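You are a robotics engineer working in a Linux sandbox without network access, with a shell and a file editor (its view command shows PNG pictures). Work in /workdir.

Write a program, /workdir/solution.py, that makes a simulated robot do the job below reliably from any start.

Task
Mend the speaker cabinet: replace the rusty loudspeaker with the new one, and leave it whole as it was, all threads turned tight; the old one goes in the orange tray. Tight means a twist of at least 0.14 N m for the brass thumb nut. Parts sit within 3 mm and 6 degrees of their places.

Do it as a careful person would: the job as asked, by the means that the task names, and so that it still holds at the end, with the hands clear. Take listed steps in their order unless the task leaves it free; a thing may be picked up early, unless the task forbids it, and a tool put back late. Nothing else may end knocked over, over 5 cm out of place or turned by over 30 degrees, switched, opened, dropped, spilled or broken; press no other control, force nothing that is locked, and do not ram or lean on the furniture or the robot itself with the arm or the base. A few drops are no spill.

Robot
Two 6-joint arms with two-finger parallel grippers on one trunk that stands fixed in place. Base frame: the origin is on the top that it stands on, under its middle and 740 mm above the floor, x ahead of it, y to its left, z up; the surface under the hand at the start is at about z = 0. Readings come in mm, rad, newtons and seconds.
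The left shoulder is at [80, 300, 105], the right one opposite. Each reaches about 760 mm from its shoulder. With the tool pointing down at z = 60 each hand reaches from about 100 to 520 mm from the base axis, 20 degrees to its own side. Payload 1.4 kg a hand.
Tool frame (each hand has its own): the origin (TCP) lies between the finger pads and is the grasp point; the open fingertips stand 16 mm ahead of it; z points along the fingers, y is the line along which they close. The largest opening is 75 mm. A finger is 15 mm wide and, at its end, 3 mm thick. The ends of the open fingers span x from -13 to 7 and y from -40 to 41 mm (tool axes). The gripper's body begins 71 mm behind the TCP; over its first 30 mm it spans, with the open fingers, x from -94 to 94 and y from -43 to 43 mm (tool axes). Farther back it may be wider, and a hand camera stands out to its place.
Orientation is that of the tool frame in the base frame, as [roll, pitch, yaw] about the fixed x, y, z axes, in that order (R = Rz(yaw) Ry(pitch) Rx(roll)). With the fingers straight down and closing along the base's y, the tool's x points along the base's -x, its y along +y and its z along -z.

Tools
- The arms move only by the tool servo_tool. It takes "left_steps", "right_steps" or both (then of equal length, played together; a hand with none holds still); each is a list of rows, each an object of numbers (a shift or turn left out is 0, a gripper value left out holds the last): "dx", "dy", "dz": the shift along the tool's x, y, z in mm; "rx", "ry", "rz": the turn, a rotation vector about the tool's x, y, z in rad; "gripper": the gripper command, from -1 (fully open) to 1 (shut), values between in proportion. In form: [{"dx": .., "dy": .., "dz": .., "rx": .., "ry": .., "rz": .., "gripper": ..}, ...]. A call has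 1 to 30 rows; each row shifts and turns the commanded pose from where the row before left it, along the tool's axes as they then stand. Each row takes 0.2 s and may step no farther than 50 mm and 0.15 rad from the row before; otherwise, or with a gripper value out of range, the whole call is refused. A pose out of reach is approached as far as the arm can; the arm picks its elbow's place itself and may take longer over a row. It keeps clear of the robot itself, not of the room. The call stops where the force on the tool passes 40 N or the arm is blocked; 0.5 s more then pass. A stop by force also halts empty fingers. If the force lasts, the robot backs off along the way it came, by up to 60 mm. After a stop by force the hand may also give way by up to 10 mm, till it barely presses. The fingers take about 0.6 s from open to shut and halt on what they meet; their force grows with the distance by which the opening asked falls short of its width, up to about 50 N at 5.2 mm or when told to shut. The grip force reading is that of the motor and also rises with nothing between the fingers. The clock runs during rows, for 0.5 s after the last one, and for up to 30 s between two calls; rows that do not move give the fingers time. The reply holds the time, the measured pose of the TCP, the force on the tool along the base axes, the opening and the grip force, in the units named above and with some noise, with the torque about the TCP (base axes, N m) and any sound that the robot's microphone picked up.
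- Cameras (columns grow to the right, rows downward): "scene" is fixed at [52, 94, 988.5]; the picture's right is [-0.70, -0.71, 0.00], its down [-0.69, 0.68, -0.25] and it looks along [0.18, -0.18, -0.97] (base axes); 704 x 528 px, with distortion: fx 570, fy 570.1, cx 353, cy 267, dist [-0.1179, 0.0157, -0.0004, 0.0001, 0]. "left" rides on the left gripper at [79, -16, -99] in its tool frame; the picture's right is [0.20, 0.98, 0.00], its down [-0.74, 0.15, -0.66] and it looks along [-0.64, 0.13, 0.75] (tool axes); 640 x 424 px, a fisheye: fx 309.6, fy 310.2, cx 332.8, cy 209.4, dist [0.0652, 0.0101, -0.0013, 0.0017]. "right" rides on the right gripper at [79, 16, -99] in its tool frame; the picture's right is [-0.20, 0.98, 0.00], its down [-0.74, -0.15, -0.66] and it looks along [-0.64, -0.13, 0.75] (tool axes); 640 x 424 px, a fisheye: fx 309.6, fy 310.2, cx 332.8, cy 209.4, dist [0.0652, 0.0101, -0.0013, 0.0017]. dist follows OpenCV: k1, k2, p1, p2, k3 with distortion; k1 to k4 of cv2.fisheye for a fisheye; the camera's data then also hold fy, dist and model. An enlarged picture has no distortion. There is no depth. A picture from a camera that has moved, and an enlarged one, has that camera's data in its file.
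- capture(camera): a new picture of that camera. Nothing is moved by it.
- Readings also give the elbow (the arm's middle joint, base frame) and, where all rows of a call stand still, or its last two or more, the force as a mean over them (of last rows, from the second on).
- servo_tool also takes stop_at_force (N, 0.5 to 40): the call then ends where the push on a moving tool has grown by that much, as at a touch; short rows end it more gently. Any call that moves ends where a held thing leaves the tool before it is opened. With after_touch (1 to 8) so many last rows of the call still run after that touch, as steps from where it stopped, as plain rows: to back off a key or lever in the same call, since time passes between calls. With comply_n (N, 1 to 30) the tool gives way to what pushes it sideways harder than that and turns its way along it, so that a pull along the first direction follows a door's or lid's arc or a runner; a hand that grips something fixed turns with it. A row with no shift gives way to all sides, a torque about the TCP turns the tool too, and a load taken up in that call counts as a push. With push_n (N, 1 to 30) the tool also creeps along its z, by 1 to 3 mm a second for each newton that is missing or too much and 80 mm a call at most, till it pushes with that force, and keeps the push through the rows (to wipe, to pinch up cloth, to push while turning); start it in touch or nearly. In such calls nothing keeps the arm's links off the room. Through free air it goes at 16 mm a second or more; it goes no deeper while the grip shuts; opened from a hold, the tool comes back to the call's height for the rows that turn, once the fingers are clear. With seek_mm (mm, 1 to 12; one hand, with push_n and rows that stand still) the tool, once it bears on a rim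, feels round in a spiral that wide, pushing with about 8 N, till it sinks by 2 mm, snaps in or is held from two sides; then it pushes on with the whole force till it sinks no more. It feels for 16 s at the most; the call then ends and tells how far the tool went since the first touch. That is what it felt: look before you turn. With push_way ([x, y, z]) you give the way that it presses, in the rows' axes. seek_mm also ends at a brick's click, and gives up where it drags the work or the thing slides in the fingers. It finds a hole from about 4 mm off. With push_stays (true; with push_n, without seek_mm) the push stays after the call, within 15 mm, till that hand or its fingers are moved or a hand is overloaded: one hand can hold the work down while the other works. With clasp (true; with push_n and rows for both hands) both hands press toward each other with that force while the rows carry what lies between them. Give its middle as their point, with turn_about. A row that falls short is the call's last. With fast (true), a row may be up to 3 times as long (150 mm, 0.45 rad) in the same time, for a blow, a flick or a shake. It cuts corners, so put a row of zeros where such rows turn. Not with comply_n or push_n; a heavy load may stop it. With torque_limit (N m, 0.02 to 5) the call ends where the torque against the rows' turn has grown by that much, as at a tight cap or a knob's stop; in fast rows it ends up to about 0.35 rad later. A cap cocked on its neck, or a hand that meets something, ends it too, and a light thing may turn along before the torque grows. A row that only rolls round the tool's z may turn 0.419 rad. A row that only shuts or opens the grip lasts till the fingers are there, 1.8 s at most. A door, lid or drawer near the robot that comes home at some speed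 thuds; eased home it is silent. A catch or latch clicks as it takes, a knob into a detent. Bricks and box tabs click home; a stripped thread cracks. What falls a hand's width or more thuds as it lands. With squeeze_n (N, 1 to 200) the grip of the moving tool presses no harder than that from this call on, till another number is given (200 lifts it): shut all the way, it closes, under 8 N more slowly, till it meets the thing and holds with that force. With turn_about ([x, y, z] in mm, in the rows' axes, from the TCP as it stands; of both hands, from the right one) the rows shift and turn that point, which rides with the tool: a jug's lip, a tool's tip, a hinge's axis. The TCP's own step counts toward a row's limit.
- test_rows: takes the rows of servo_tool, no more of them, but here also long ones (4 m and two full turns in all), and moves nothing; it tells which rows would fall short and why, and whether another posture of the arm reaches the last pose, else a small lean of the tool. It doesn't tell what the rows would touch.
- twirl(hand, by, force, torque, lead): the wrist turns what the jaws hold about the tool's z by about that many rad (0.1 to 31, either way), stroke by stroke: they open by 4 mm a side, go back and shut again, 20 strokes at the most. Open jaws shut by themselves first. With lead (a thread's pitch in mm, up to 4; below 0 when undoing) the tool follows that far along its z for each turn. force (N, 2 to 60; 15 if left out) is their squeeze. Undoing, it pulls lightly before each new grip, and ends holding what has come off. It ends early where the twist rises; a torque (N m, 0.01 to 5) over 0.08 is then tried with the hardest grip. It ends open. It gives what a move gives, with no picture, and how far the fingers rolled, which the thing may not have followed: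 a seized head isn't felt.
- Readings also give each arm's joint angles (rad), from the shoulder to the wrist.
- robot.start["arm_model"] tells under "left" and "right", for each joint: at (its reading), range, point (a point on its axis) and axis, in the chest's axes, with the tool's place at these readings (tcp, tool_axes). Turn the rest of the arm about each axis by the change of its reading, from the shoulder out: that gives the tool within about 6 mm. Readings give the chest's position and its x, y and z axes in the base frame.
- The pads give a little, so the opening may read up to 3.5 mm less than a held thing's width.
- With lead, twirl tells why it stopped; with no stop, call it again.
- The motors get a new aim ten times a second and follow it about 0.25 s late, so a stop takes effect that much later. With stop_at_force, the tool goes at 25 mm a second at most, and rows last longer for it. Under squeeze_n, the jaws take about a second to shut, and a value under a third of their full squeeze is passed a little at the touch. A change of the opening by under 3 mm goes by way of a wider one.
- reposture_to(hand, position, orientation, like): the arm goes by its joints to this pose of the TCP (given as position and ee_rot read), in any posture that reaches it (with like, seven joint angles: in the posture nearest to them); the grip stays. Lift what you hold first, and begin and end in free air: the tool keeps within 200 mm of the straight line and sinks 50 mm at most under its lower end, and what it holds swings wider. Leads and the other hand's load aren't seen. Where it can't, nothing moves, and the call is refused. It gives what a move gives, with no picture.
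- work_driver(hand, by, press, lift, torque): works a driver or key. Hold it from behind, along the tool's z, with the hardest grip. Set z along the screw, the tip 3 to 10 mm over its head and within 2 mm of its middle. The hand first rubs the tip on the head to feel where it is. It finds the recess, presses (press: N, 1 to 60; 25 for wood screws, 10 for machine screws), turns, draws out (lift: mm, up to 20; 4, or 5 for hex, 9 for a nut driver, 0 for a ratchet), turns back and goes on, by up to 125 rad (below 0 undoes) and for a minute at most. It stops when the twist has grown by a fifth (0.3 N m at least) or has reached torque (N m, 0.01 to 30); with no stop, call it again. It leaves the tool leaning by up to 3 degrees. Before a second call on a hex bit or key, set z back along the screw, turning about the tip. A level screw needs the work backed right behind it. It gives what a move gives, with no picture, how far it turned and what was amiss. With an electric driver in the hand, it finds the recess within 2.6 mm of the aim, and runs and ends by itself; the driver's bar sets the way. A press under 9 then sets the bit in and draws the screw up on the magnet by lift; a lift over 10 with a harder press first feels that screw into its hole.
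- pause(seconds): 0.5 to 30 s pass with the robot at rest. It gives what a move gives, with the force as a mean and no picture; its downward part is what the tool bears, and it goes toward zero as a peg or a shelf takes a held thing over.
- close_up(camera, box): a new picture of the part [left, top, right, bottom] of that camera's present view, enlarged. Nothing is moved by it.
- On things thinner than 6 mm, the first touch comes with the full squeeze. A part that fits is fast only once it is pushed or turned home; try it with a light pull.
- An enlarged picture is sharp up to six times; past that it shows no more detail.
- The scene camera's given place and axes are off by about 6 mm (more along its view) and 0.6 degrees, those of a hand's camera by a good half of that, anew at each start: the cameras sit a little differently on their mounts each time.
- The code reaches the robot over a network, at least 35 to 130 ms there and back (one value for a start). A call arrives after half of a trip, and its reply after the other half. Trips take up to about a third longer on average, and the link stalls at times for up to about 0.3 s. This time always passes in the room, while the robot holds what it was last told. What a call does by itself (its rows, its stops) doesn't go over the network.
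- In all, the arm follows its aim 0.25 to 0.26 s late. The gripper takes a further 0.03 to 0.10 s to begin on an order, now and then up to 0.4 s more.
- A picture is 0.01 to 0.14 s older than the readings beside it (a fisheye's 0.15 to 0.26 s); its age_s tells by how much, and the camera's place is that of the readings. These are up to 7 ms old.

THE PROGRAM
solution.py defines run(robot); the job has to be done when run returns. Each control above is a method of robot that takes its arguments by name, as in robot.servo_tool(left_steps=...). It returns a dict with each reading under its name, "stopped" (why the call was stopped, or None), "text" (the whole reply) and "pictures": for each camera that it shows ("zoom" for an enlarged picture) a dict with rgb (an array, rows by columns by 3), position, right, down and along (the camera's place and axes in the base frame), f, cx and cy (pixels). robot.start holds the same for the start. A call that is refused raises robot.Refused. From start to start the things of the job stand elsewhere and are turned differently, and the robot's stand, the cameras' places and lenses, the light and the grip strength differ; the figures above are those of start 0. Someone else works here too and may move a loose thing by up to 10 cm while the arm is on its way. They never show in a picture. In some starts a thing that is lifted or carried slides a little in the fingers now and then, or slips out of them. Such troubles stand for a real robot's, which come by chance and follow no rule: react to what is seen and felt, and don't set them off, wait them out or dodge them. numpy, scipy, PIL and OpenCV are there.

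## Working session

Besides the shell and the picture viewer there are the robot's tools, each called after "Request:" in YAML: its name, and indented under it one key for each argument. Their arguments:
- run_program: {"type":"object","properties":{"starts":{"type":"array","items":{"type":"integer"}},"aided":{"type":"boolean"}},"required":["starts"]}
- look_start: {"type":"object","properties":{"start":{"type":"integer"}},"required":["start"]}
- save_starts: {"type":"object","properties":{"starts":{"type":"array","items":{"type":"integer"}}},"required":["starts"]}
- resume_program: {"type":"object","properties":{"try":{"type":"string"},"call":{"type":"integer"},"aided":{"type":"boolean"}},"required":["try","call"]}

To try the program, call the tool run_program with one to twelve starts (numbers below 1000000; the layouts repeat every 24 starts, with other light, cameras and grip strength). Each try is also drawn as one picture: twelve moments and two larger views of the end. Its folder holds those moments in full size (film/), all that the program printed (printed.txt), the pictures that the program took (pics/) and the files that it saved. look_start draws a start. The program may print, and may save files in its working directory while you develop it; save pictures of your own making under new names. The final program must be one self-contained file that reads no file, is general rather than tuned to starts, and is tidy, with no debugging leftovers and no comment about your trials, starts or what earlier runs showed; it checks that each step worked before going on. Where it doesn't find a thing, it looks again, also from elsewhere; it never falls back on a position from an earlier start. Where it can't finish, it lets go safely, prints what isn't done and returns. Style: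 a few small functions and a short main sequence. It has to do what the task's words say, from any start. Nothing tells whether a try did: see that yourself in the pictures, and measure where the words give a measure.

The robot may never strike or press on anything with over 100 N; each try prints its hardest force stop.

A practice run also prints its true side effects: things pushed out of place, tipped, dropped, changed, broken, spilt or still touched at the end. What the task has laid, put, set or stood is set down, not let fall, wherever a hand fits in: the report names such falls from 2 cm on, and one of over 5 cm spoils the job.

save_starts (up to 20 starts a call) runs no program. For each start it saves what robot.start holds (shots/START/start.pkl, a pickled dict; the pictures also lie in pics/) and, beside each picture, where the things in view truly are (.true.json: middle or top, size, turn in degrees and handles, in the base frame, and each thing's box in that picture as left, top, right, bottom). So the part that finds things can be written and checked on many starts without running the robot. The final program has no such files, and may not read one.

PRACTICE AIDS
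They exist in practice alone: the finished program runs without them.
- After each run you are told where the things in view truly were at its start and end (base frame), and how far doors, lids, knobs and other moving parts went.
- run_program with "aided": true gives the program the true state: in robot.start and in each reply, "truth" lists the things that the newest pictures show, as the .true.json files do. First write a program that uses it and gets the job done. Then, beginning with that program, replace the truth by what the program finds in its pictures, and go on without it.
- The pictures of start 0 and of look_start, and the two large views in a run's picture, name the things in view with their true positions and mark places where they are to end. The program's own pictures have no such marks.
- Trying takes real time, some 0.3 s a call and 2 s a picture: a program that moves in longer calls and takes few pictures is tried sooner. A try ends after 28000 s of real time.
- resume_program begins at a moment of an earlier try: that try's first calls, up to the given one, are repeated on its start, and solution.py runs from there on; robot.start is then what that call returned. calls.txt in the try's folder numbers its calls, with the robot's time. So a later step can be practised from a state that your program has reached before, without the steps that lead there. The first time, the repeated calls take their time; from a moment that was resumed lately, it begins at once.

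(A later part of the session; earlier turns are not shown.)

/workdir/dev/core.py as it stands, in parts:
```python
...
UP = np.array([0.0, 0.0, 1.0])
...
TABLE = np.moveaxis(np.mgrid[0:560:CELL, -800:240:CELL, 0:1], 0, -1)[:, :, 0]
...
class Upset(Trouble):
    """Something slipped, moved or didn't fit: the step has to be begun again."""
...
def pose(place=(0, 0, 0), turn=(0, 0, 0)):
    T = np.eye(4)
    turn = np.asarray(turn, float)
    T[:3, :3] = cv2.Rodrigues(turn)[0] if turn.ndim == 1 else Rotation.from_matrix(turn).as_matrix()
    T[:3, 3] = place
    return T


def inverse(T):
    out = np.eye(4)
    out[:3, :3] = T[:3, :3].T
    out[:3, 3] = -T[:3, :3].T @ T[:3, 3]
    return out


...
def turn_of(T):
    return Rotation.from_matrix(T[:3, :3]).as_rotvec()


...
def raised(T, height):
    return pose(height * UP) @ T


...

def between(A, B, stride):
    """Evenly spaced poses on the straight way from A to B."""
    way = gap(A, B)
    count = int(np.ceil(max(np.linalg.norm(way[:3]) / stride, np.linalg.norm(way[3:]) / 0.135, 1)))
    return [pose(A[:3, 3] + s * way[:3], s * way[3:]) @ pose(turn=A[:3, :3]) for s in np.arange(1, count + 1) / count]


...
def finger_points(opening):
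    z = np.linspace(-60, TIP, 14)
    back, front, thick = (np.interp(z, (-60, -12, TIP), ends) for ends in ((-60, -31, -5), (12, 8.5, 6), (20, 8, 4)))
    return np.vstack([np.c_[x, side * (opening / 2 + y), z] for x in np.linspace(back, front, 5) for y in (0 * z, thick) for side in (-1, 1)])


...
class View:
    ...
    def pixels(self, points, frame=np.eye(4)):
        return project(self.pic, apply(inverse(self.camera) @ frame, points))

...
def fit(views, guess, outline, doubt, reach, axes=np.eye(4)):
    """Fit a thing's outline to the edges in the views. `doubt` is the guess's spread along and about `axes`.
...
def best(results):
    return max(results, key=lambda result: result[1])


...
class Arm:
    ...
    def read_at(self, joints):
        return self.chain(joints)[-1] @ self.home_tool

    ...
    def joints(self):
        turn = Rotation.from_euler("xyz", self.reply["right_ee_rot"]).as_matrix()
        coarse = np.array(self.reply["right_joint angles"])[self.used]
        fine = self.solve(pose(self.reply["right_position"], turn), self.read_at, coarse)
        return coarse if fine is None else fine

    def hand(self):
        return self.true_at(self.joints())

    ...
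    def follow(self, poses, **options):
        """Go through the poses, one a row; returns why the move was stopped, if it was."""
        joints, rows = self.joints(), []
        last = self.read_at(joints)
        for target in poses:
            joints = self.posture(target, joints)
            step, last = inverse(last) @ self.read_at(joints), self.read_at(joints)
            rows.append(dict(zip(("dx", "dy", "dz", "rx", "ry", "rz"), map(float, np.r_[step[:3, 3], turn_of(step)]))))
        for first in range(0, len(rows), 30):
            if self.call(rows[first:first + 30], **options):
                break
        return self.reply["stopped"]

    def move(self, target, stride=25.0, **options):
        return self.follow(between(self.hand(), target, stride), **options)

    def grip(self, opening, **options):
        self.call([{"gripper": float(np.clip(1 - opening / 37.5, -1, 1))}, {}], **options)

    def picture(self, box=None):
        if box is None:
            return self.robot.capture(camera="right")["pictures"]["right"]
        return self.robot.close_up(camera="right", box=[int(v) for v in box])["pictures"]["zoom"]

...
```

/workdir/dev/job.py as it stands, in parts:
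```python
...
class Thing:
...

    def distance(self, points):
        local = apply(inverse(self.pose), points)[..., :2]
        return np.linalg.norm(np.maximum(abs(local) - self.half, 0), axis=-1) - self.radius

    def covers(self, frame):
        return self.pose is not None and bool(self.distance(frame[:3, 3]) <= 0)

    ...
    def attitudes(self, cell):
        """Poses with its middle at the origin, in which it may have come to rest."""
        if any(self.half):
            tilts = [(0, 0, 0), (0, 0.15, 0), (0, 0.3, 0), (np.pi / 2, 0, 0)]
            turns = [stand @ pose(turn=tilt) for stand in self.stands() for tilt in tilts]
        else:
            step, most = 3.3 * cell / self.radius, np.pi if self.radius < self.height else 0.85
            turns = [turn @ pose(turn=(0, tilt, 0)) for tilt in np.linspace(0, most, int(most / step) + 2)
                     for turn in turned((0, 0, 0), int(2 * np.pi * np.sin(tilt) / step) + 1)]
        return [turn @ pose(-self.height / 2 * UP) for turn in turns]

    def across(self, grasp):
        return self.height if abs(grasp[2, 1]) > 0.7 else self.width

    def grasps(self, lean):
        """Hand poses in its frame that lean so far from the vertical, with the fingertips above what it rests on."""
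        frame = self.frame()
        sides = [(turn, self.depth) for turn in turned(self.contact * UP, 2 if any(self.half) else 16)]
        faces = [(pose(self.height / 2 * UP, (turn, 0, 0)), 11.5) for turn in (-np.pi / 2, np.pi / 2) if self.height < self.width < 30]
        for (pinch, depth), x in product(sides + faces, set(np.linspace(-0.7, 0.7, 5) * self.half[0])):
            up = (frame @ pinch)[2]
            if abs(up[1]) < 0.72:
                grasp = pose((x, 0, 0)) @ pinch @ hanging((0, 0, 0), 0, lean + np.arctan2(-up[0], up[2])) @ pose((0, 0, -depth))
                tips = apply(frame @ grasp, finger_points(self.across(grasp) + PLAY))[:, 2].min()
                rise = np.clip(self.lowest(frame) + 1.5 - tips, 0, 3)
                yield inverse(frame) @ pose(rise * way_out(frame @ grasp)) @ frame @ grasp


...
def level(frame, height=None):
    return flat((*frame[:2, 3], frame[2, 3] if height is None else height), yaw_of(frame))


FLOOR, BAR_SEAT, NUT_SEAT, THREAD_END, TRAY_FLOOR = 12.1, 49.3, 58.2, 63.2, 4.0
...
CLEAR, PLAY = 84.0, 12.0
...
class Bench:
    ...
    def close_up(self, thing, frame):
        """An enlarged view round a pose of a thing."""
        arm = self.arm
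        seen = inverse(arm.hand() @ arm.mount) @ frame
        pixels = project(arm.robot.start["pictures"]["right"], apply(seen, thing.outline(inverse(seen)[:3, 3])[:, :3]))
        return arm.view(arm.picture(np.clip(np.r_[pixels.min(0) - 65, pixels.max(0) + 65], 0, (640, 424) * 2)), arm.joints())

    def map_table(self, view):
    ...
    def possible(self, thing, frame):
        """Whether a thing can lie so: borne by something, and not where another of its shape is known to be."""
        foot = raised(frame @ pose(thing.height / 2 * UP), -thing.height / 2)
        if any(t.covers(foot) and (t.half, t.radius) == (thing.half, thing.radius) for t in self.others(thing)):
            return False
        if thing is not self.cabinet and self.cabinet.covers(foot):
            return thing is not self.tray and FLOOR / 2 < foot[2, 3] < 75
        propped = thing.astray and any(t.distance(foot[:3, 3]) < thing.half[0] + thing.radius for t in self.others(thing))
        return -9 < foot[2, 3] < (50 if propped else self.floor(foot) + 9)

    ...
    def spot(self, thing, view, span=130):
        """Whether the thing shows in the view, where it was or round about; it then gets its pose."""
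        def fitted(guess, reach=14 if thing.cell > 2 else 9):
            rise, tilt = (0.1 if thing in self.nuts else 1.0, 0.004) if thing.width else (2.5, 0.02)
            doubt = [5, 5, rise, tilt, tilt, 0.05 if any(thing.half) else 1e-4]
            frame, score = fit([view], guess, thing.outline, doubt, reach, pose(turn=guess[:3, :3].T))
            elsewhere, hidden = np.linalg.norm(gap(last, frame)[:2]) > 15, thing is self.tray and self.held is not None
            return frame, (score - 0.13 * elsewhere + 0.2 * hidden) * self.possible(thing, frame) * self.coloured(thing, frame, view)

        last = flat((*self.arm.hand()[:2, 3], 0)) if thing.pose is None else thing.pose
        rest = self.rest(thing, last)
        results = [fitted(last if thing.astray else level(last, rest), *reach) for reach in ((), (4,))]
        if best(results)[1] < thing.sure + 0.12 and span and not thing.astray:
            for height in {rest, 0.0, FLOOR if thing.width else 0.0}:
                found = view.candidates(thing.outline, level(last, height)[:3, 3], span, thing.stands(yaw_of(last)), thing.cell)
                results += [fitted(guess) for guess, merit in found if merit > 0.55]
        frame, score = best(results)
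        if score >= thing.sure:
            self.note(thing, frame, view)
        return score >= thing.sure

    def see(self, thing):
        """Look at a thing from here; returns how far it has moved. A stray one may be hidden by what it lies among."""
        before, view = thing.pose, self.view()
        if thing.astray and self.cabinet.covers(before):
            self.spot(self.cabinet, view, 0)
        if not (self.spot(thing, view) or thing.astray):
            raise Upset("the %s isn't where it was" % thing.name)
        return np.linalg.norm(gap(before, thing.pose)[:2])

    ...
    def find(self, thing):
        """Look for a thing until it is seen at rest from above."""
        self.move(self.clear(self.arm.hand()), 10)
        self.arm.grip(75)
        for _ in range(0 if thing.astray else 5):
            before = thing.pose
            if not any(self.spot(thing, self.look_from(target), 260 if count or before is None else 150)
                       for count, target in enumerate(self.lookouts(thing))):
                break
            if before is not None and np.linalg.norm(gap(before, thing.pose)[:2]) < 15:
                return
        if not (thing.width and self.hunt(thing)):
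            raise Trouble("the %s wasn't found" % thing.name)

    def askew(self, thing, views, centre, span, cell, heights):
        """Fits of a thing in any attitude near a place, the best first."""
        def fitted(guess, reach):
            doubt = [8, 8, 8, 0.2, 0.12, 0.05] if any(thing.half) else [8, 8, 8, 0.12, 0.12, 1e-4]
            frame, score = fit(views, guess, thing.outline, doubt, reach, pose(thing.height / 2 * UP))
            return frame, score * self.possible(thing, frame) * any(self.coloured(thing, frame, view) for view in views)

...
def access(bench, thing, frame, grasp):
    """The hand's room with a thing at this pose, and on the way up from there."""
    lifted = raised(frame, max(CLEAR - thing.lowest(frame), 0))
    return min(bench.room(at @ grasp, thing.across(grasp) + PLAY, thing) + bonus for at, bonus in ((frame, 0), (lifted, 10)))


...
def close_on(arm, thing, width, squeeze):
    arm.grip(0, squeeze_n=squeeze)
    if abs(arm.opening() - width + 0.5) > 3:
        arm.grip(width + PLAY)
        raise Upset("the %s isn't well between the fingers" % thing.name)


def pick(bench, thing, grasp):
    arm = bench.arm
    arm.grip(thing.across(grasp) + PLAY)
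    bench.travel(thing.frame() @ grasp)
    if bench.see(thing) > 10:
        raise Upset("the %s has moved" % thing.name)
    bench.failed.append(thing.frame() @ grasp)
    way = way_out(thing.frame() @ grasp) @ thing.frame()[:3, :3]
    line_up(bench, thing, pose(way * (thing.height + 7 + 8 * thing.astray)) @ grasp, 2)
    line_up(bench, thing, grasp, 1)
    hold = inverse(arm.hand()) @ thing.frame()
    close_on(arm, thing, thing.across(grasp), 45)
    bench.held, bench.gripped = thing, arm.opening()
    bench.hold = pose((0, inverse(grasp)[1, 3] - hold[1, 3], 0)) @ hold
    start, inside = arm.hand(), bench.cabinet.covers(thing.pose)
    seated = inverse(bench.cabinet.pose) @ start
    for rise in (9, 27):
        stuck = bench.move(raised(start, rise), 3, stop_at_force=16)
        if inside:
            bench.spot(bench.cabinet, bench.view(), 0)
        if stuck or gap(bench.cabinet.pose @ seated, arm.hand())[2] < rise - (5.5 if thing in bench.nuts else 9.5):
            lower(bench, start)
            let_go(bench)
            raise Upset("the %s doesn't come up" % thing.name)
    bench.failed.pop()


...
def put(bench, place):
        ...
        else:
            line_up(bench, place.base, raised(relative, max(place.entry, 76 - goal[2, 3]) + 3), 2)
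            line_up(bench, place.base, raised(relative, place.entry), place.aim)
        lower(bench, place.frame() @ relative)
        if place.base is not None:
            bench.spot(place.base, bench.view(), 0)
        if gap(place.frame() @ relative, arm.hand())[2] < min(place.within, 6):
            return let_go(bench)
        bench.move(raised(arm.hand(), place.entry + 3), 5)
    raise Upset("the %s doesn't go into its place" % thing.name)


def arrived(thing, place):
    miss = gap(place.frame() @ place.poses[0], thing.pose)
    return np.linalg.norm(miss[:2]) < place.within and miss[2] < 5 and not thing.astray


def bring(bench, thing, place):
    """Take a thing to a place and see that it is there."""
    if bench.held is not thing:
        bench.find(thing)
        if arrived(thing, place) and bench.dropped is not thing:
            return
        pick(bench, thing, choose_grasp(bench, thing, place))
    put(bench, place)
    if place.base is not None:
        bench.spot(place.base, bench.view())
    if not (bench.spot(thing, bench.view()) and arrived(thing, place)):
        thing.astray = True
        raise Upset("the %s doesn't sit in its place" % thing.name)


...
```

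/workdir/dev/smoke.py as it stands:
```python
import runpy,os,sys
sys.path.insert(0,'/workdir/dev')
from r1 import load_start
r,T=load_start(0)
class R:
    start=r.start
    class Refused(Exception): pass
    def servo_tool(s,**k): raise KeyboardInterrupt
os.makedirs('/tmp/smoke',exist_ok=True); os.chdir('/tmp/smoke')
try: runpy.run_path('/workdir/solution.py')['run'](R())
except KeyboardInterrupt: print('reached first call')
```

```bash
cd /workdir/dev; cp core.py core_v5.py; cp job.py job_v5.py; python3 - <<'E'
c=open('core.py').read(); j=open('job.py').read()
def rep(s,a,b,n=1):
    assert s.count(a)==n,(a,s.count(a)); return s.replace(a,b)
c=rep(c,'''def between(A, B, stride):''','''def between(A, B, stride, turn=0.135):''')
c=rep(c,'''np.linalg.norm(way[3:]) / 0.135, 1)''','''np.linalg.norm(way[3:]) / turn, 1)''')
c=rep(c,'''            step, last = inverse(last) @ self.read_at(joints), self.read_at(joints)
            rows.append(dict(zip(("dx", "dy", "dz", "rx", "ry", "rz"), map(float, np.r_[step[:3, 3], turn_of(step)]))))
''','''            for aim in between(last, self.read_at(joints), 48, 0.44 if options.get("fast") else 0.148):
                step, last = inverse(last) @ aim, aim
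                rows.append(dict(zip(("dx", "dy", "dz", "rx", "ry", "rz"), map(float, np.r_[step[:3, 3], turn_of(step)]))))
''')
j=rep(j,'''        return self.height if abs(grasp[2, 1]) > 0.7 else self.width
''','''        return self.height if abs(grasp[2, 1]) > 0.7 else self.width

    def play(self):
        """How much wider than it the fingers open; less for a small thing down in the cabinet."""
        return 7.0 if self.radius < self.height and FLOOR / 2 < self.pose[2, 3] < 45 else PLAY
''')
j=rep(j,'finger_points(self.across(grasp) + PLAY)','finger_points(self.across(grasp) + self.play())')
j=rep(j,'thing.across(grasp) + PLAY, thing)','thing.across(grasp) + thing.play(), thing)')
j=rep(j,'arm.grip(thing.across(grasp) + PLAY)','arm.grip(thing.across(grasp) + thing.play())')
j=rep(j,'arm.grip(width + PLAY)','arm.grip(width + thing.play())')
j=rep(j,'''        results = [fitted(last if thing.astray else level(last, rest), *reach) for reach in ((), (4,))]
        if best(results)[1] < thing.sure + 0.12 and span and not thing.astray:''','''        results = [fitted(level(last, rest), *reach) for reach in ((), (4,))]
        if best(results)[1] < thing.sure + 0.12 and span:''')
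j=rep(j,'''        before, view = thing.pose, self.view()
        if thing.astray and self.cabinet.covers(before):
            self.spot(self.cabinet, view, 0)
        if not (self.spot(thing, view) or thing.astray):
            raise Upset("the %s isn't where it was" % thing.name)
        return''','''        before = thing.pose
        if thing.astray:
            if self.cabinet.covers(before):
                self.spot(self.cabinet, self.view(), 0)
            view, doubt = self.close_up(thing, thing.pose), [4, 4, 2, 0.01, 0.01, 0.02 if any(thing.half) else 1e-4]
            frame, score = best(fit([view], thing.pose, thing.outline, doubt, reach, thing.middle()) for reach in (20, 9))
            if score > thing.sure:
                thing.pose = frame
        elif not self.spot(thing, self.view()):
            raise Upset("the %s isn't where it was" % thing.name)
        return''')
j=rep(j,'''    def distance(self, points):''','''    def middle(self):
        return pose(self.height / 2 * UP)

    def distance(self, points):''')
j=rep(j,"return [turn @ pose(-self.height / 2 * UP) for turn in turns]","return [turn @ inverse(self.middle()) for turn in turns]")
j=rep(j,"foot = raised(frame @ pose(thing.height / 2 * UP), -thing.height / 2)","foot = raised(frame @ thing.middle(), -thing.height / 2)")
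j=rep(j,"doubt, reach, pose(thing.height / 2 * UP))","doubt, reach, thing.middle())")
j=rep(j,'''    if not (bench.spot(thing, bench.view()) and arrived(thing, place)):''','''    if thing.astray or not (bench.spot(thing, bench.view()) and arrived(thing, place)):''')
j=rep(j,'''        bench.move(raised(arm.hand(), place.entry + 3), 5)
    raise''','''        bench.move(raised(arm.hand(), place.entry + 3), 5)
        if place.base is None:
            bench.bare &= thing.distance(TABLE) > 30
            break
    raise''')
open('core.py','w').write(c); open('job.py','w').write(j)
E
grep -n "astray" job.py | cut -c1-170
```

```text
19:    astray: bool = False    # it may lie askew, and at any height
22:        return self.pose if self.astray else level(self.pose)
160:        known = np.any([self.bare] + [thing.distance(TABLE) < 10 for thing in self.others() if not thing.astray], 0)
184:        propped = thing.astray and any(t.distance(foot[:3, 3]) < thing.half[0] + thing.radius for t in self.others(thing))
189:        if thing is not self.tray and not (thing is self.bar and thing.astray):
227:        if thing.astray:
248:                target = hanging((*at, height), self.arm.bearing(at) + yaw, 0.1) @ pose((35 * thing.astray, 0, 0))
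265:        for _ in range(0 if thing.astray else 5):
300:        thing.astray, results = True, []
312:                    thing.pose, thing.astray = rest, False
335:            self.held, lost.pose, lost.astray = None, level(frame, self.floor(frame)), True
458:        if plans and best(plans)[1] > 13 - 15 * lean and not thing.astray:
480:    line_up(bench, thing, pose(way * (thing.height + 7 + 8 * thing.astray)) @ grasp, 2)
528:    thing.astray = thing.pose[2, 2] < 0.99
534:    arm.move(pose(way_out(arm.hand()) * (thing.height + 10 + 8 * thing.astray)) @ arm.hand(), 8)
592:    return np.linalg.norm(miss[:2]) < place.within and miss[2] < 5 and not thing.astray
605:    if thing.astray or not (bench.spot(thing, bench.view()) and arrived(thing, place)):
606:        thing.astray = True
```

```bash
cd /workdir/dev; python3 - <<'E'
j=open('job.py').read()
def rep(s,a,b,n=1):
    assert s.count(a)==n,(a,s.count(a)); return s.replace(a,b)
j=rep(j,'''        return arm.view(arm.picture(np.clip(np.r_[pixels.min(0) - 65, pixels.max(0) + 65], 0, (640, 424) * 2)), arm.joints())
''','''        box = np.clip(np.r_[pixels.min(0) - 65, pixels.max(0) + 65], (0, 0, 130, 130), (510, 294, 640, 424))
        return arm.view(arm.picture(box), arm.joints())
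''')
j=rep(j,"[4, 4, 2, 0.01, 0.01,","[3, 3, 3, 0.01, 0.01,")
open('job.py','w').write(j)
E
./mk core.py job.py hook.py && timeout 300 python3 smoke.py | tail -5; timeout 400 python3 o9.py 2>&1 | tail -8 | cut -c1-200
```

```text
reached first call
3 thu -4/0.00 13 22 | thu -7/0.00 13 22 | cla 48/0.00 14 22 | rus 48/0.20 23 22 | new 6/0.00 24 23 | cla 81/0.00 22 14 | thu 24/0.00 22 13 | thu -72/0.00 22 13 4
23 thu 5/0.00 13 22 | thu 1/0.00 13 21 | cla 58/0.00 13 21 | rus 59/0.20 23 17 | new 0/0.00 24 23 | cla 30/0.00 21 13 | thu 39/0.00 22 13 | thu 119/0.00 21 13 4
20 thu -8/0.00 13 21 | thu -8/0.00 13 23 | cla 69/0.00 13 23 | rus 69/0.00 22 23 | new 58/0.00 23 17 | cla 10/0.00 23 13 | thu 77/0.00 19 13 | thu 41/0.00 23 13 3
19 thu 2/0.00 13 23 | thu 10/0.00 13 24 | cla 84/0.00 13 23 | rus 84/0.00 22 24 | new -8/0.00 24 22 | cla 29/0.00 23 13 | thu 9/0.00 23 13 | thu 3/0.00 24 13 3
16 thu 0/0.00 13 24 | thu 0/0.00 13 23 | cla 54/0.00 14 24 | rus 54/0.20 23 24 | new 7/0.00 24 17 | cla 29/0.00 24 14 | thu 25/0.00 24 13 | thu -17/0.00 23 13 4
15 thu 0/0.00 13 22 | thu -8/0.00 13 24 | cla 27/0.00 14 24 | rus 27/0.20 24 24 | new 46/0.00 14 19 | cla 9/0.00 24 14 | thu 19/0.00 22 13 | thu 8/0.00 24 13 4
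13 thu 6/0.00 13 24 | thu -11/0.00 13 24 | cla -92/0.00 12 24 | rus -92/0.00 22 24 | new 30/0.00 23 22 | cla 28/0.00 24 12 | thu 2/0.00 24 13 | thu -25/0.00 24 13 3
11 thu 8/0.00 13 18 | thu 7/0.00 13 20 | cla 86/0.00 12 24 | rus 86/0.00 22 24 | new 77/0.00 22 18 | cla 23/0.00 24 12 | thu 109/0.00 18 13 | thu 68/0.00 20 13 3
```

Request:
run_program:
  starts: [100,101,102,103,104,105,106,107,108,109,110,111]

```text
start 100: the program ran to its end; ended at 579 s after 399 calls; force stops 0; side effects: none; picture: runs/030_start100/film.png
truly, at the start (base frame, mm): speaker cabinet middle [410.0, -122.0, 36.0], turned -91.0 degrees; new loudspeaker middle [166.0, -204.0, 19.0], turned 3.0 degrees; clamp bar middle [410.0, -122.0, 53.0], turned -91.0 degrees; brass thumb nut middle [411.0, -62.0, 64.0], turned -91.0 degrees; brass thumb nut middle [409.0, -182.0, 64.0], turned -91.0 degrees; rusty loudspeaker middle [410.0, -122.0, 30.0], turned -91.0 degrees; orange tray top [285.0, 97.0, 4.0], turned -90.0 degrees; purple coil middle [412.0, 300.0, 36.0], turned -80.0 degrees; fuse plug middle [348.0, 300.0, 23.0], turned -90.0 degrees; green coil middle [476.0, 300.0, 36.0], turned -65.0 degrees; black fluted knob middle [412.0, 230.0, 30.0], turned -90.0 degrees; voltage plug middle [348.0, 230.0, 23.0], turned -90.0 degrees; yellow coil middle [476.0, 230.0, 36.0], turned -110.0 degrees; coil block middle [350.0, 265.0, 10.0], turned -90.0 degrees; dial bulb middle [284.0, 300.0, 27.0], turned -90.0 degrees; dial bulb middle [284.0, 230.0, 27.0], turned -90.0 degrees
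truly, at the end (base frame, mm): speaker cabinet middle [410.0, -122.0, 36.0], turned -91.0 degrees; new loudspeaker middle [166.0, -204.0, 19.0], turned 3.0 degrees; clamp bar middle [410.0, -122.0, 54.0], turned -91.0 degrees; brass thumb nut middle [285.0, -126.0, 7.0], turned -121.0 degrees; brass thumb nut middle [289.0, -65.0, 7.0], turned -117.0 degrees; rusty loudspeaker middle [410.0, -122.0, 30.0], turned -91.0 degrees; orange tray top [285.0, 97.0, 4.0], turned -90.0 degrees; purple coil middle [412.0, 300.0, 36.0], turned -80.0 degrees; fuse plug middle [348.0, 300.0, 23.0], turned -90.0 degrees; green coil middle [476.0, 300.0, 36.0], turned -65.0 degrees; black fluted knob middle [412.0, 230.0, 30.0], turned -90.0 degrees; voltage plug middle [348.0, 230.0, 23.0], turned -90.0 degrees; yellow coil middle [476.0, 230.0, 36.0], turned -110.0 degrees; coil block middle [350.0, 265.0, 10.0], turned -90.0 degrees; dial bulb middle [284.0, 300.0, 27.0], turned -90.0 degrees; dial bulb middle [284.0, 230.0, 27.0], turned -90.0 degrees
Starting over: the clamp bar slipped out of the fingers
Stopped: there is no room to take the clamp bar. Not done: take off the clamp bar; put the rusty loudspeaker in the tray; seat the new loudspeaker; put the clamp bar on; screw a thumb nut tight; screw a thumb nut tight.

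start 101: the program ran to its end; ended at 1046 s after 830 calls; force stops 0; side effects: none; picture: runs/030_start101/film.png
truly, at the start (base frame, mm): speaker cabinet middle [364.0, -401.0, 36.0], turned -77.0 degrees; new loudspeaker middle [145.0, -564.0, 19.0], turned 173.0 degrees; clamp bar middle [364.0, -401.0, 53.0], turned -77.0 degrees; brass thumb nut middle [350.0, -342.0, 64.0], turned -77.0 degrees; brass thumb nut middle [378.0, -459.0, 64.0], turned -77.0 degrees; rusty loudspeaker middle [364.0, -401.0, 30.0], turned -77.0 degrees; orange tray top [235.0, -153.0, 4.0], turned -90.0 degrees; valve radio chassis middle [250.0, 270.0, 44.0], turned -90.0 degrees; valve chassis leaflet middle [584.0, 270.0, 133.0], turned -90.0 degrees; loudspeaker leaflet middle [584.0, -340.0, 133.0], turned -90.0 degrees; orange tray middle [235.0, -153.0, 13.0], turned -90.0 degrees; green coil middle [426.0, 50.0, 36.0], turned -65.0 degrees; purple coil middle [362.0, 50.0, 36.0], turned -80.0 degrees; fuse plug middle [298.0, 50.0, 23.0], turned -90.0 degrees; yellow coil middle [426.0, -20.0, 36.0], turned -110.0 degrees; black fluted knob middle [362.0, -20.0, 30.0], turned -90.0 degrees
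truly, at the end (base frame, mm): speaker cabinet middle [366.0, -400.0, 36.0], turned -77.0 degrees; new loudspeaker middle [366.0, -400.0, 30.0], turned 104.0 degrees; clamp bar middle [366.0, -399.0, 53.0], turned -78.0 degrees; brass thumb nut middle [353.0, -341.0, 64.0], turned 86.0 degrees; brass thumb nut middle [379.0, -458.0, 64.0], turned -1.0 degrees; rusty loudspeaker middle [234.0, -152.0, 23.0], turned 45.0 degrees; orange tray top [235.0, -153.0, 4.0], turned -90.0 degrees; orange tray middle [235.0, -153.0, 13.0], turned -90.0 degrees; valve radio chassis middle [250.0, 270.0, 44.0], turned -90.0 degrees; valve chassis leaflet middle [584.0, 270.0, 133.0], turned -90.0 degrees; dial bulb middle [234.0, -20.0, 27.0], turned -90.0 degrees; green coil middle [426.0, 50.0, 36.0], turned -65.0 degrees; voltage plug middle [298.0, -20.0, 23.0], turned -90.0 degrees; purple coil middle [362.0, 50.0, 36.0], turned -80.0 degrees; brown fluted knob middle [170.0, -20.0, 30.0], turned -90.0 degrees; black fluted knob middle [362.0, -20.0, 30.0], turned -90.0 degrees

start 102: the program ran to its end; ended at 1020 s after 786 calls; force stops 0; side effects: none; picture: runs/030_start102/film.png
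truly, at the start (base frame, mm): speaker cabinet middle [234.0, -111.0, 36.0], turned -81.0 degrees; new loudspeaker middle [340.0, -340.0, 19.0], turned -174.0 degrees; clamp bar middle [234.0, -111.0, 53.0], turned -81.0 degrees; brass thumb nut middle [225.0, -52.0, 64.0], turned -81.0 degrees; brass thumb nut middle [243.0, -171.0, 64.0], turned -81.0 degrees; rusty loudspeaker middle [234.0, -111.0, 30.0], turned -81.0 degrees; orange tray top [285.0, 97.0, 4.0], turned -90.0 degrees; purple coil middle [412.0, 300.0, 36.0], turned -80.0 degrees; fuse plug middle [348.0, 300.0, 23.0], turned -90.0 degrees; green coil middle [476.0, 300.0, 36.0], turned -65.0 degrees; black fluted knob middle [412.0, 230.0, 30.0], turned -90.0 degrees; voltage plug middle [348.0, 230.0, 23.0], turned -90.0 degrees; yellow coil middle [476.0, 230.0, 36.0], turned -110.0 degrees; coil block middle [350.0, 265.0, 10.0], turned -90.0 degrees; dial bulb middle [284.0, 300.0, 27.0], turned -90.0 degrees; dial bulb middle [284.0, 230.0, 27.0], turned -90.0 degrees
truly, at the end (base frame, mm): speaker cabinet middle [234.0, -112.0, 36.0], turned -81.0 degrees; new loudspeaker middle [234.0, -113.0, 30.0], turned -142.0 degrees; clamp bar middle [234.0, -113.0, 53.0], turned -82.0 degrees; brass thumb nut middle [225.0, -53.0, 64.0], turned 79.0 degrees; brass thumb nut middle [243.0, -172.0, 64.0], turned 86.0 degrees; rusty loudspeaker middle [285.0, 95.0, 23.0], turned -90.0 degrees; orange tray top [285.0, 97.0, 4.0], turned -90.0 degrees; purple coil middle [412.0, 300.0, 36.0], turned -80.0 degrees; fuse plug middle [348.0, 300.0, 23.0], turned -90.0 degrees; green coil middle [476.0, 300.0, 36.0], turned -65.0 degrees; black fluted knob middle [412.0, 230.0, 30.0], turned -90.0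 degrees; voltage plug middle [348.0, 230.0, 23.0], turned -90.0 degrees; yellow coil middle [476.0, 230.0, 36.0], turned -110.0 degrees; coil block middle [350.0, 265.0, 10.0], turned -90.0 degrees; dial bulb middle [284.0, 300.0, 27.0], turned -90.0 degrees; dial bulb middle [284.0, 230.0, 27.0], turned -90.0 degrees

start 103: the program ran to its end; ended at 1048 s after 848 calls; force stops 0; side effects: none; picture: runs/030_start103/film.png
truly, at the start (base frame, mm): speaker cabinet middle [253.0, -363.0, 36.0], turned -77.0 degrees; new loudspeaker middle [193.0, -569.0, 19.0], turned -61.0 degrees; clamp bar middle [253.0, -363.0, 53.0], turned -77.0 degrees; brass thumb nut middle [239.0, -304.0, 64.0], turned -77.0 degrees; brass thumb nut middle [266.0, -421.0, 64.0], turned -77.0 degrees; rusty loudspeaker middle [253.0, -363.0, 30.0], turned -77.0 degrees; orange tray top [235.0, -153.0, 4.0], turned -90.0 degrees; loudspeaker leaflet middle [539.0, -408.0, 133.0], turned -97.0 degrees; valve radio chassis middle [250.0, 270.0, 44.0], turned -90.0 degrees; valve chassis leaflet middle [584.0, 270.0, 133.0], turned -90.0 degrees; orange tray middle [235.0, -153.0, 13.0], turned -90.0 degrees; green coil middle [426.0, 50.0, 36.0], turned -65.0 degrees; purple coil middle [362.0, 50.0, 36.0], turned -80.0 degrees; fuse plug middle [298.0, 50.0, 23.0], turned -90.0 degrees; yellow coil middle [426.0, -20.0, 36.0], turned -110.0 degrees; black fluted knob middle [362.0, -20.0, 30.0], turned -90.0 degrees
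truly, at the end (base frame, mm): speaker cabinet middle [254.0, -359.0, 36.0], turned -78.0 degrees; new loudspeaker middle [253.0, -360.0, 30.0], turned -138.0 degrees; clamp bar middle [253.0, -359.0, 53.0], turned -79.0 degrees; brass thumb nut middle [241.0, -301.0, 64.0], turned 84.0 degrees; brass thumb nut middle [266.0, -418.0, 64.0], turned 70.0 degrees; rusty loudspeaker middle [235.0, -154.0, 23.0], turned 45.0 degrees; orange tray top [235.0, -153.0, 4.0], turned -90.0 degrees; orange tray middle [235.0, -153.0, 13.0], turned -90.0 degrees; valve radio chassis middle [250.0, 270.0, 44.0], turned -90.0 degrees; valve chassis leaflet middle [584.0, 270.0, 133.0], turned -90.0 degrees; dial bulb middle [234.0, -20.0, 27.0], turned -90.0 degrees; voltage plug middle [298.0, -20.0, 23.0], turned -90.0 degrees; green coil middle [426.0, 50.0, 36.0], turned -65.0 degrees; purple coil middle [362.0, 50.0, 36.0], turned -80.0 degrees; brown fluted knob middle [170.0, -20.0, 30.0], turned -90.0 degrees; black fluted knob middle [362.0, -20.0, 30.0], turned -90.0 degrees

start 104: the program ran to its end; ended at 1049 s after 844 calls; force stops 0; side effects: none; picture: runs/030_start104/film.png
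truly, at the start (base frame, mm): speaker cabinet middle [386.0, -307.0, 36.0], turned -97.0 degrees; new loudspeaker middle [150.0, -505.0, 19.0], turned -53.0 degrees; clamp bar middle [386.0, -307.0, 53.0], turned -97.0 degrees; brass thumb nut middle [393.0, -247.0, 64.0], turned -97.0 degrees; brass thumb nut middle [379.0, -366.0, 64.0], turned -97.0 degrees; rusty loudspeaker middle [386.0, -307.0, 30.0], turned -97.0 degrees; orange tray top [285.0, -103.0, 4.0], turned -90.0 degrees; valve radio chassis middle [300.0, 320.0, 44.0], turned -90.0 degrees; purple coil middle [412.0, 100.0, 36.0], turned -80.0 degrees; loudspeaker leaflet middle [614.0, -334.0, 133.0], turned -90.0 degrees; fuse plug middle [348.0, 100.0, 23.0], turned -90.0 degrees; green coil middle [476.0, 100.0, 36.0], turned -65.0 degrees; valve chassis leaflet middle [634.0, 320.0, 133.0], turned -90.0 degrees; dial bulb middle [284.0, 100.0, 27.0], turned -90.0 degrees; orange tray middle [285.0, -103.0, 13.0], turned -90.0 degrees; coil block middle [350.0, 65.0, 10.0], turned -90.0 degrees
truly, at the end (base frame, mm): speaker cabinet middle [387.0, -306.0, 36.0], turned -97.0 degrees; new loudspeaker middle [386.0, -307.0, 30.0], turned -34.0 degrees; clamp bar middle [387.0, -307.0, 53.0], turned -97.0 degrees; brass thumb nut middle [395.0, -247.0, 64.0], turned 41.0 degrees; brass thumb nut middle [380.0, -366.0, 64.0], turned 64.0 degrees; rusty loudspeaker middle [285.0, -104.0, 23.0], turned -135.0 degrees; orange tray top [285.0, -103.0, 4.0], turned -90.0 degrees; valve radio chassis middle [300.0, 320.0, 44.0], turned -90.0 degrees; orange tray middle [285.0, -103.0, 13.0], turned -90.0 degrees; purple coil middle [412.0, 100.0, 36.0], turned -80.0 degrees; fuse plug middle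 [348.0, 100.0, 23.0], turned -90.0 degrees; green coil middle [476.0, 100.0, 36.0], turned -65.0 degrees; valve chassis leaflet middle [634.0, 320.0, 133.0], turned -90.0 degrees; dial bulb middle [284.0, 100.0, 27.0], turned -90.0 degrees; coil block middle [350.0, 65.0, 10.0], turned -90.0 degrees; brown fluted knob middle [220.0, 100.0, 30.0], turned -90.0 degrees

start 105: the program ran to its end; ended at 1044 s after 815 calls; force stops 0; side effects: none; picture: runs/030_start105/film.png
truly, at the start (base frame, mm): speaker cabinet middle [306.0, -363.0, 36.0], turned -81.0 degrees; new loudspeaker middle [330.0, -579.0, 19.0], turned -165.0 degrees; clamp bar middle [306.0, -363.0, 53.0], turned -81.0 degrees; brass thumb nut middle [297.0, -304.0, 64.0], turned -81.0 degrees; brass thumb nut middle [315.0, -422.0, 64.0], turned -81.0 degrees; rusty loudspeaker middle [306.0, -363.0, 30.0], turned -81.0 degrees; orange tray top [285.0, -153.0, 4.0], turned -90.0 degrees; valve radio chassis middle [300.0, 270.0, 44.0], turned -90.0 degrees; valve chassis leaflet middle [634.0, 270.0, 133.0], turned -90.0 degrees; purple coil middle [412.0, 50.0, 36.0], turned -80.0 degrees; fuse plug middle [348.0, 50.0, 23.0], turned -90.0 degrees; green coil middle [476.0, 50.0, 36.0], turned -65.0 degrees; dial bulb middle [284.0, 50.0, 27.0], turned -90.0 degrees; coil block middle [350.0, 15.0, 10.0], turned -90.0 degrees; brown fluted knob middle [220.0, 50.0, 30.0], turned -90.0 degrees; black fluted knob middle [412.0, -20.0, 30.0], turned -90.0 degrees
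truly, at the end (base frame, mm): speaker cabinet middle [307.0, -362.0, 36.0], turned -82.0 degrees; new loudspeaker middle [306.0, -361.0, 30.0], turned 39.0 degrees; clamp bar middle [306.0, -361.0, 53.0], turned -82.0 degrees; brass thumb nut middle [298.0, -302.0, 64.0], turned 30.0 degrees; brass thumb nut middle [315.0, -421.0, 64.0], turned 35.0 degrees; rusty loudspeaker middle [286.0, -154.0, 23.0], turned 45.0 degrees; orange tray top [285.0, -153.0, 4.0], turned -90.0 degrees; valve radio chassis middle [300.0, 270.0, 44.0], turned -90.0 degrees; orange tray middle [285.0, -153.0, 13.0], turned -90.0 degrees; valve chassis leaflet middle [634.0, 270.0, 133.0], turned -90.0 degrees; purple coil middle [412.0, 50.0, 36.0], turned -80.0 degrees; brown fluted knob middle [220.0, -20.0, 30.0], turned -90.0 degrees; dial bulb middle [284.0, -20.0, 27.0], turned -90.0 degrees; fuse plug middle [348.0, 50.0, 23.0], turned -90.0 degrees; green coil middle [476.0, 50.0, 36.0], turned -65.0 degrees; voltage plug middle [348.0, -20.0, 23.0], turned -90.0 degrees
Starting over: the new loudspeaker slipped out of the fingers

start 106: the program ran to its end; ended at 1013 s after 822 calls; force stops 0; side effects: none; picture: runs/030_start106/film.png
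truly, at the start (base frame, mm): speaker cabinet middle [320.0, -362.0, 36.0], turned -91.0 degrees; new loudspeaker middle [220.0, -574.0, 19.0], turned 45.0 degrees; clamp bar middle [320.0, -362.0, 53.0], turned -91.0 degrees; brass thumb nut middle [322.0, -302.0, 64.0], turned -91.0 degrees; brass thumb nut middle [319.0, -422.0, 64.0], turned -91.0 degrees; rusty loudspeaker middle [320.0, -362.0, 30.0], turned -91.0 degrees; orange tray top [285.0, -153.0, 4.0], turned -90.0 degrees; valve radio chassis middle [300.0, 270.0, 44.0], turned -90.0 degrees; loudspeaker leaflet middle [575.0, -406.0, 133.0], turned -99.0 degrees; orange tray middle [285.0, -153.0, 13.0], turned -90.0 degrees; valve chassis leaflet middle [634.0, 270.0, 133.0], turned -90.0 degrees; purple coil middle [412.0, 50.0, 36.0], turned -80.0 degrees; fuse plug middle [348.0, 50.0, 23.0], turned -90.0 degrees; green coil middle [476.0, 50.0, 36.0], turned -65.0 degrees; dial bulb middle [284.0, 50.0, 27.0], turned -90.0 degrees; black fluted knob middle [412.0, -20.0, 30.0], turned -90.0 degrees
truly, at the end (base frame, mm): speaker cabinet middle [321.0, -362.0, 36.0], turned -91.0 degrees; new loudspeaker middle [321.0, -362.0, 30.0], turned 30.0 degrees; clamp bar middle [321.0, -361.0, 53.0], turned -91.0 degrees; brass thumb nut middle [322.0, -302.0, 64.0], turned 69.0 degrees; brass thumb nut middle [320.0, -422.0, 64.0], turned 74.0 degrees; rusty loudspeaker middle [286.0, -152.0, 23.0], turned 45.0 degrees; orange tray top [285.0, -153.0, 4.0], turned -90.0 degrees; valve radio chassis middle [300.0, 270.0, 44.0], turned -90.0 degrees; orange tray middle [285.0, -153.0, 13.0], turned -90.0 degrees; valve chassis leaflet middle [634.0, 270.0, 133.0], turned -90.0 degrees; purple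 coil middle [412.0, 50.0, 36.0], turned -80.0 degrees; brown fluted knob middle [220.0, -20.0, 30.0], turned -90.0 degrees; dial bulb middle [284.0, -20.0, 27.0], turned -90.0 degrees; fuse plug middle [348.0, 50.0, 23.0], turned -90.0 degrees; green coil middle [476.0, 50.0, 36.0], turned -65.0 degrees; voltage plug middle [348.0, -20.0, 23.0], turned -90.0 degrees

start 107: the program ran to its end; ended at 1019 s after 821 calls; force stops 0; side effects: none; picture: runs/030_start107/film.png
truly, at the start (base frame, mm): speaker cabinet middle [367.0, -338.0, 36.0], turned -101.0 degrees; new loudspeaker middle [183.0, -535.0, 19.0], turned -128.0 degrees; clamp bar middle [367.0, -338.0, 53.0], turned -101.0 degrees; brass thumb nut middle [378.0, -279.0, 64.0], turned -101.0 degrees; brass thumb nut middle [356.0, -397.0, 64.0], turned -101.0 degrees; rusty loudspeaker middle [367.0, -338.0, 30.0], turned -101.0 degrees; orange tray top [285.0, -103.0, 4.0], turned -90.0 degrees; valve radio chassis middle [300.0, 320.0, 44.0], turned -90.0 degrees; loudspeaker leaflet middle [596.0, -314.0, 133.0], turned -88.0 degrees; purple coil middle [412.0, 100.0, 36.0], turned -80.0 degrees; fuse plug middle [348.0, 100.0, 23.0], turned -90.0 degrees; green coil middle [476.0, 100.0, 36.0], turned -65.0 degrees; valve chassis leaflet middle [634.0, 320.0, 133.0], turned -90.0 degrees; dial bulb middle [284.0, 100.0, 27.0], turned -90.0 degrees; orange tray middle [285.0, -103.0, 13.0], turned -90.0 degrees; coil block middle [350.0, 65.0, 10.0], turned -90.0 degrees
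truly, at the end (base frame, mm): speaker cabinet middle [368.0, -338.0, 36.0], turned -101.0 degrees; new loudspeaker middle [367.0, -338.0, 30.0], turned -160.0 degrees; clamp bar middle [367.0, -338.0, 53.0], turned -101.0 degrees; brass thumb nut middle [379.0, -279.0, 64.0], turned 67.0 degrees; brass thumb nut middle [356.0, -397.0, 64.0], turned 70.0 degrees; rusty loudspeaker middle [285.0, -103.0, 23.0], turned -135.0 degrees; orange tray top [285.0, -103.0, 4.0], turned -90.0 degrees; valve radio chassis middle [300.0, 320.0, 44.0], turned -90.0 degrees; orange tray middle [285.0, -103.0, 13.0], turned -90.0 degrees; purple coil middle [412.0, 100.0, 36.0], turned -80.0 degrees; fuse plug middle [348.0, 100.0, 23.0], turned -90.0 degrees; green coil middle [476.0, 100.0, 36.0], turned -65.0 degrees; valve chassis leaflet middle [634.0, 320.0, 133.0], turned -90.0 degrees; dial bulb middle [284.0, 100.0, 27.0], turned -90.0 degrees; coil block middle [350.0, 65.0, 10.0], turned -90.0 degrees; brown fluted knob middle [220.0, 100.0, 30.0], turned -90.0 degrees

start 108: the program ran to its end; ended at 1003 s after 850 calls; force stops 0; side effects: none; picture: runs/030_start108/film.png
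truly, at the start (base frame, mm): speaker cabinet middle [280.0, -359.0, 36.0], turned -91.0 degrees; new loudspeaker middle [281.0, -553.0, 19.0], turned 26.0 degrees; clamp bar middle [280.0, -359.0, 53.0], turned -91.0 degrees; brass thumb nut middle [281.0, -299.0, 64.0], turned -91.0 degrees; brass thumb nut middle [279.0, -419.0, 64.0], turned -91.0 degrees; rusty loudspeaker middle [280.0, -359.0, 30.0], turned -91.0 degrees; orange tray top [285.0, -153.0, 4.0], turned -90.0 degrees; valve radio chassis middle [300.0, 270.0, 44.0], turned -90.0 degrees; loudspeaker leaflet middle [494.0, -452.0, 133.0], turned -96.0 degrees; orange tray middle [285.0, -153.0, 13.0], turned -90.0 degrees; valve chassis leaflet middle [634.0, 270.0, 133.0], turned -90.0 degrees; purple coil middle [412.0, 50.0, 36.0], turned -80.0 degrees; fuse plug middle [348.0, 50.0, 23.0], turned -90.0 degrees; green coil middle [476.0, 50.0, 36.0], turned -65.0 degrees; dial bulb middle [284.0, 50.0, 27.0], turned -90.0 degrees; black fluted knob middle [412.0, -20.0, 30.0], turned -90.0 degrees
truly, at the end (base frame, mm): speaker cabinet middle [288.0, -355.0, 36.0], turned -96.0 degrees; new loudspeaker middle [288.0, -355.0, 30.0], turned 25.0 degrees; clamp bar middle [288.0, -354.0, 53.0], turned -96.0 degrees; brass thumb nut middle [294.0, -295.0, 64.0], turned 113.0 degrees; brass thumb nut middle [282.0, -415.0, 64.0], turned 64.0 degrees; rusty loudspeaker middle [285.0, -153.0, 23.0], turned 45.0 degrees; orange tray top [285.0, -153.0, 4.0], turned -90.0 degrees; valve radio chassis middle [300.0, 270.0, 44.0], turned -90.0 degrees; orange tray middle [285.0, -153.0, 13.0], turned -90.0 degrees; valve chassis leaflet middle [634.0, 270.0, 133.0], turned -90.0 degrees; brown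 fluted knob middle [220.0, -20.0, 30.0], turned -90.0 degrees; dial bulb middle [284.0, -20.0, 27.0], turned -90.0 degrees; purple coil middle [412.0, 50.0, 36.0], turned -80.0 degrees; fuse plug middle [348.0, 50.0, 23.0], turned -90.0 degrees; green coil middle [476.0, 50.0, 36.0], turned -65.0 degrees; voltage plug middle [348.0, -20.0, 23.0], turned -90.0 degrees

start 109: the program ran to its end; ended at 1047 s after 909 calls; force stops 0; side effects: none; picture: runs/030_start109/film.png
truly, at the start (base frame, mm): speaker cabinet middle [310.0, -299.0, 36.0], turned -93.0 degrees; new loudspeaker middle [284.0, -514.0, 19.0], turned 166.0 degrees; clamp bar middle [310.0, -299.0, 53.0], turned -93.0 degrees; brass thumb nut middle [313.0, -239.0, 64.0], turned -93.0 degrees; brass thumb nut middle [307.0, -359.0, 64.0], turned -93.0 degrees; rusty loudspeaker middle [310.0, -299.0, 30.0], turned -93.0 degrees; orange tray top [285.0, -103.0, 4.0], turned -90.0 degrees; valve radio chassis middle [300.0, 320.0, 44.0], turned -90.0 degrees; loudspeaker leaflet middle [582.0, -300.0, 133.0], turned -98.0 degrees; purple coil middle [412.0, 100.0, 36.0], turned -80.0 degrees; fuse plug middle [348.0, 100.0, 23.0], turned -90.0 degrees; green coil middle [476.0, 100.0, 36.0], turned -65.0 degrees; valve chassis leaflet middle [634.0, 320.0, 133.0], turned -90.0 degrees; dial bulb middle [284.0, 100.0, 27.0], turned -90.0 degrees; orange tray middle [285.0, -103.0, 13.0], turned -90.0 degrees; coil block middle [350.0, 65.0, 10.0], turned -90.0 degrees
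truly, at the end (base frame, mm): speaker cabinet middle [313.0, -298.0, 36.0], turned -95.0 degrees; new loudspeaker middle [313.0, -296.0, 30.0], turned -95.0 degrees; clamp bar middle [314.0, -297.0, 53.0], turned -95.0 degrees; brass thumb nut middle [318.0, -238.0, 64.0], turned 52.0 degrees; brass thumb nut middle [308.0, -357.0, 64.0], turned 22.0 degrees; rusty loudspeaker middle [286.0, -103.0, 23.0], turned -135.0 degrees; orange tray top [285.0, -103.0, 4.0], turned -90.0 degrees; valve radio chassis middle [300.0, 320.0, 44.0], turned -90.0 degrees; orange tray middle [285.0, -103.0, 13.0], turned -90.0 degrees; purple coil middle [412.0, 100.0, 36.0], turned -80.0 degrees; fuse plug middle [348.0, 100.0, 23.0], turned -90.0 degrees; green coil middle [476.0, 100.0, 36.0], turned -65.0 degrees; valve chassis leaflet middle [634.0, 320.0, 133.0], turned -90.0 degrees; dial bulb middle [284.0, 100.0, 27.0], turned -90.0 degrees; coil block middle [350.0, 65.0, 10.0], turned -90.0 degrees; brown fluted knob middle [220.0, 100.0, 30.0], turned -90.0 degrees

start 110: the program ran to its end; ended at 983 s after 841 calls; force stops 0; side effects: none; picture: runs/030_start110/film.png
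truly, at the start (base frame, mm): speaker cabinet middle [242.0, -102.0, 36.0], turned -86.0 degrees; new loudspeaker middle [276.0, -350.0, 19.0], turned 91.0 degrees; clamp bar middle [242.0, -102.0, 53.0], turned -86.0 degrees; brass thumb nut middle [237.0, -42.0, 64.0], turned -86.0 degrees; brass thumb nut middle [246.0, -162.0, 64.0], turned -86.0 degrees; rusty loudspeaker middle [242.0, -102.0, 30.0], turned -86.0 degrees; orange tray top [285.0, 97.0, 4.0], turned -90.0 degrees; purple coil middle [412.0, 300.0, 36.0], turned -80.0 degrees; fuse plug middle [348.0, 300.0, 23.0], turned -90.0 degrees; green coil middle [476.0, 300.0, 36.0], turned -65.0 degrees; black fluted knob middle [412.0, 230.0, 30.0], turned -90.0 degrees; voltage plug middle [348.0, 230.0, 23.0], turned -90.0 degrees; yellow coil middle [476.0, 230.0, 36.0], turned -110.0 degrees; coil block middle [350.0, 265.0, 10.0], turned -90.0 degrees; dial bulb middle [284.0, 300.0, 27.0], turned -90.0 degrees; dial bulb middle [284.0, 230.0, 27.0], turned -90.0 degrees
truly, at the end (base frame, mm): speaker cabinet middle [242.0, -102.0, 36.0], turned -86.0 degrees; new loudspeaker middle [242.0, -103.0, 30.0], turned 95.0 degrees; clamp bar middle [242.0, -102.0, 53.0], turned -86.0 degrees; brass thumb nut middle [238.0, -42.0, 64.0], turned 73.0 degrees; brass thumb nut middle [245.0, -162.0, 64.0], turned 17.0 degrees; rusty loudspeaker middle [285.0, 98.0, 23.0], turned -135.0 degrees; orange tray top [285.0, 97.0, 4.0], turned -90.0 degrees; purple coil middle [412.0, 300.0, 36.0], turned -80.0 degrees; fuse plug middle [348.0, 300.0, 23.0], turned -90.0 degrees; green coil middle [476.0, 300.0, 36.0], turned -65.0 degrees; black fluted knob middle [412.0, 230.0, 30.0], turned -90.0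 degrees; voltage plug middle [348.0, 230.0, 23.0], turned -90.0 degrees; yellow coil middle [476.0, 230.0, 36.0], turned -110.0 degrees; coil block middle [350.0, 265.0, 10.0], turned -90.0 degrees; dial bulb middle [284.0, 300.0, 27.0], turned -90.0 degrees; dial bulb middle [284.0, 230.0, 27.0], turned -90.0 degrees

start 111: the program ran to its end; ended at 1002 s after 856 calls; force stops 0; side effects: none; picture: runs/030_start111/film.png
truly, at the start (base frame, mm): speaker cabinet middle [254.0, -156.0, 36.0], turned -116.0 degrees; new loudspeaker middle [238.0, -372.0, 19.0], turned 159.0 degrees; clamp bar middle [254.0, -156.0, 53.0], turned -116.0 degrees; brass thumb nut middle [280.0, -102.0, 64.0], turned -116.0 degrees; brass thumb nut middle [227.0, -209.0, 64.0], turned -116.0 degrees; rusty loudspeaker middle [254.0, -156.0, 30.0], turned -116.0 degrees; orange tray top [285.0, 97.0, 4.0], turned -90.0 degrees; purple coil middle [412.0, 300.0, 36.0], turned -80.0 degrees; fuse plug middle [348.0, 300.0, 23.0], turned -90.0 degrees; green coil middle [476.0, 300.0, 36.0], turned -65.0 degrees; black fluted knob middle [412.0, 230.0, 30.0], turned -90.0 degrees; voltage plug middle [348.0, 230.0, 23.0], turned -90.0 degrees; yellow coil middle [476.0, 230.0, 36.0], turned -110.0 degrees; coil block middle [350.0, 265.0, 10.0], turned -90.0 degrees; dial bulb middle [284.0, 300.0, 27.0], turned -90.0 degrees; dial bulb middle [284.0, 230.0, 27.0], turned -90.0 degrees
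truly, at the end (base frame, mm): speaker cabinet middle [253.0, -156.0, 36.0], turned -118.0 degrees; new loudspeaker middle [252.0, -156.0, 30.0], turned -171.0 degrees; clamp bar middle [253.0, -157.0, 53.0], turned -118.0 degrees; brass thumb nut middle [280.0, -103.0, 64.0], turned 2.0 degrees; brass thumb nut middle [225.0, -209.0, 64.0], turned 51.0 degrees; rusty loudspeaker middle [285.0, 97.0, 23.0], turned -135.0 degrees; orange tray top [285.0, 97.0, 4.0], turned -90.0 degrees; purple coil middle [412.0, 300.0, 36.0], turned -80.0 degrees; fuse plug middle [348.0, 300.0, 23.0], turned -90.0 degrees; green coil middle [476.0, 300.0, 36.0], turned -65.0 degrees; black fluted knob middle [412.0, 230.0, 30.0], turned -90.0 degrees; voltage plug middle [348.0, 230.0, 23.0], turned -90.0 degrees; yellow coil middle [476.0, 230.0, 36.0], turned -110.0 degrees; coil block middle [350.0, 265.0, 10.0], turned -90.0 degrees; dial bulb middle [284.0, 300.0, 27.0], turned -90.0 degrees; dial bulb middle [284.0, 230.0, 27.0], turned -90.0 degrees
```

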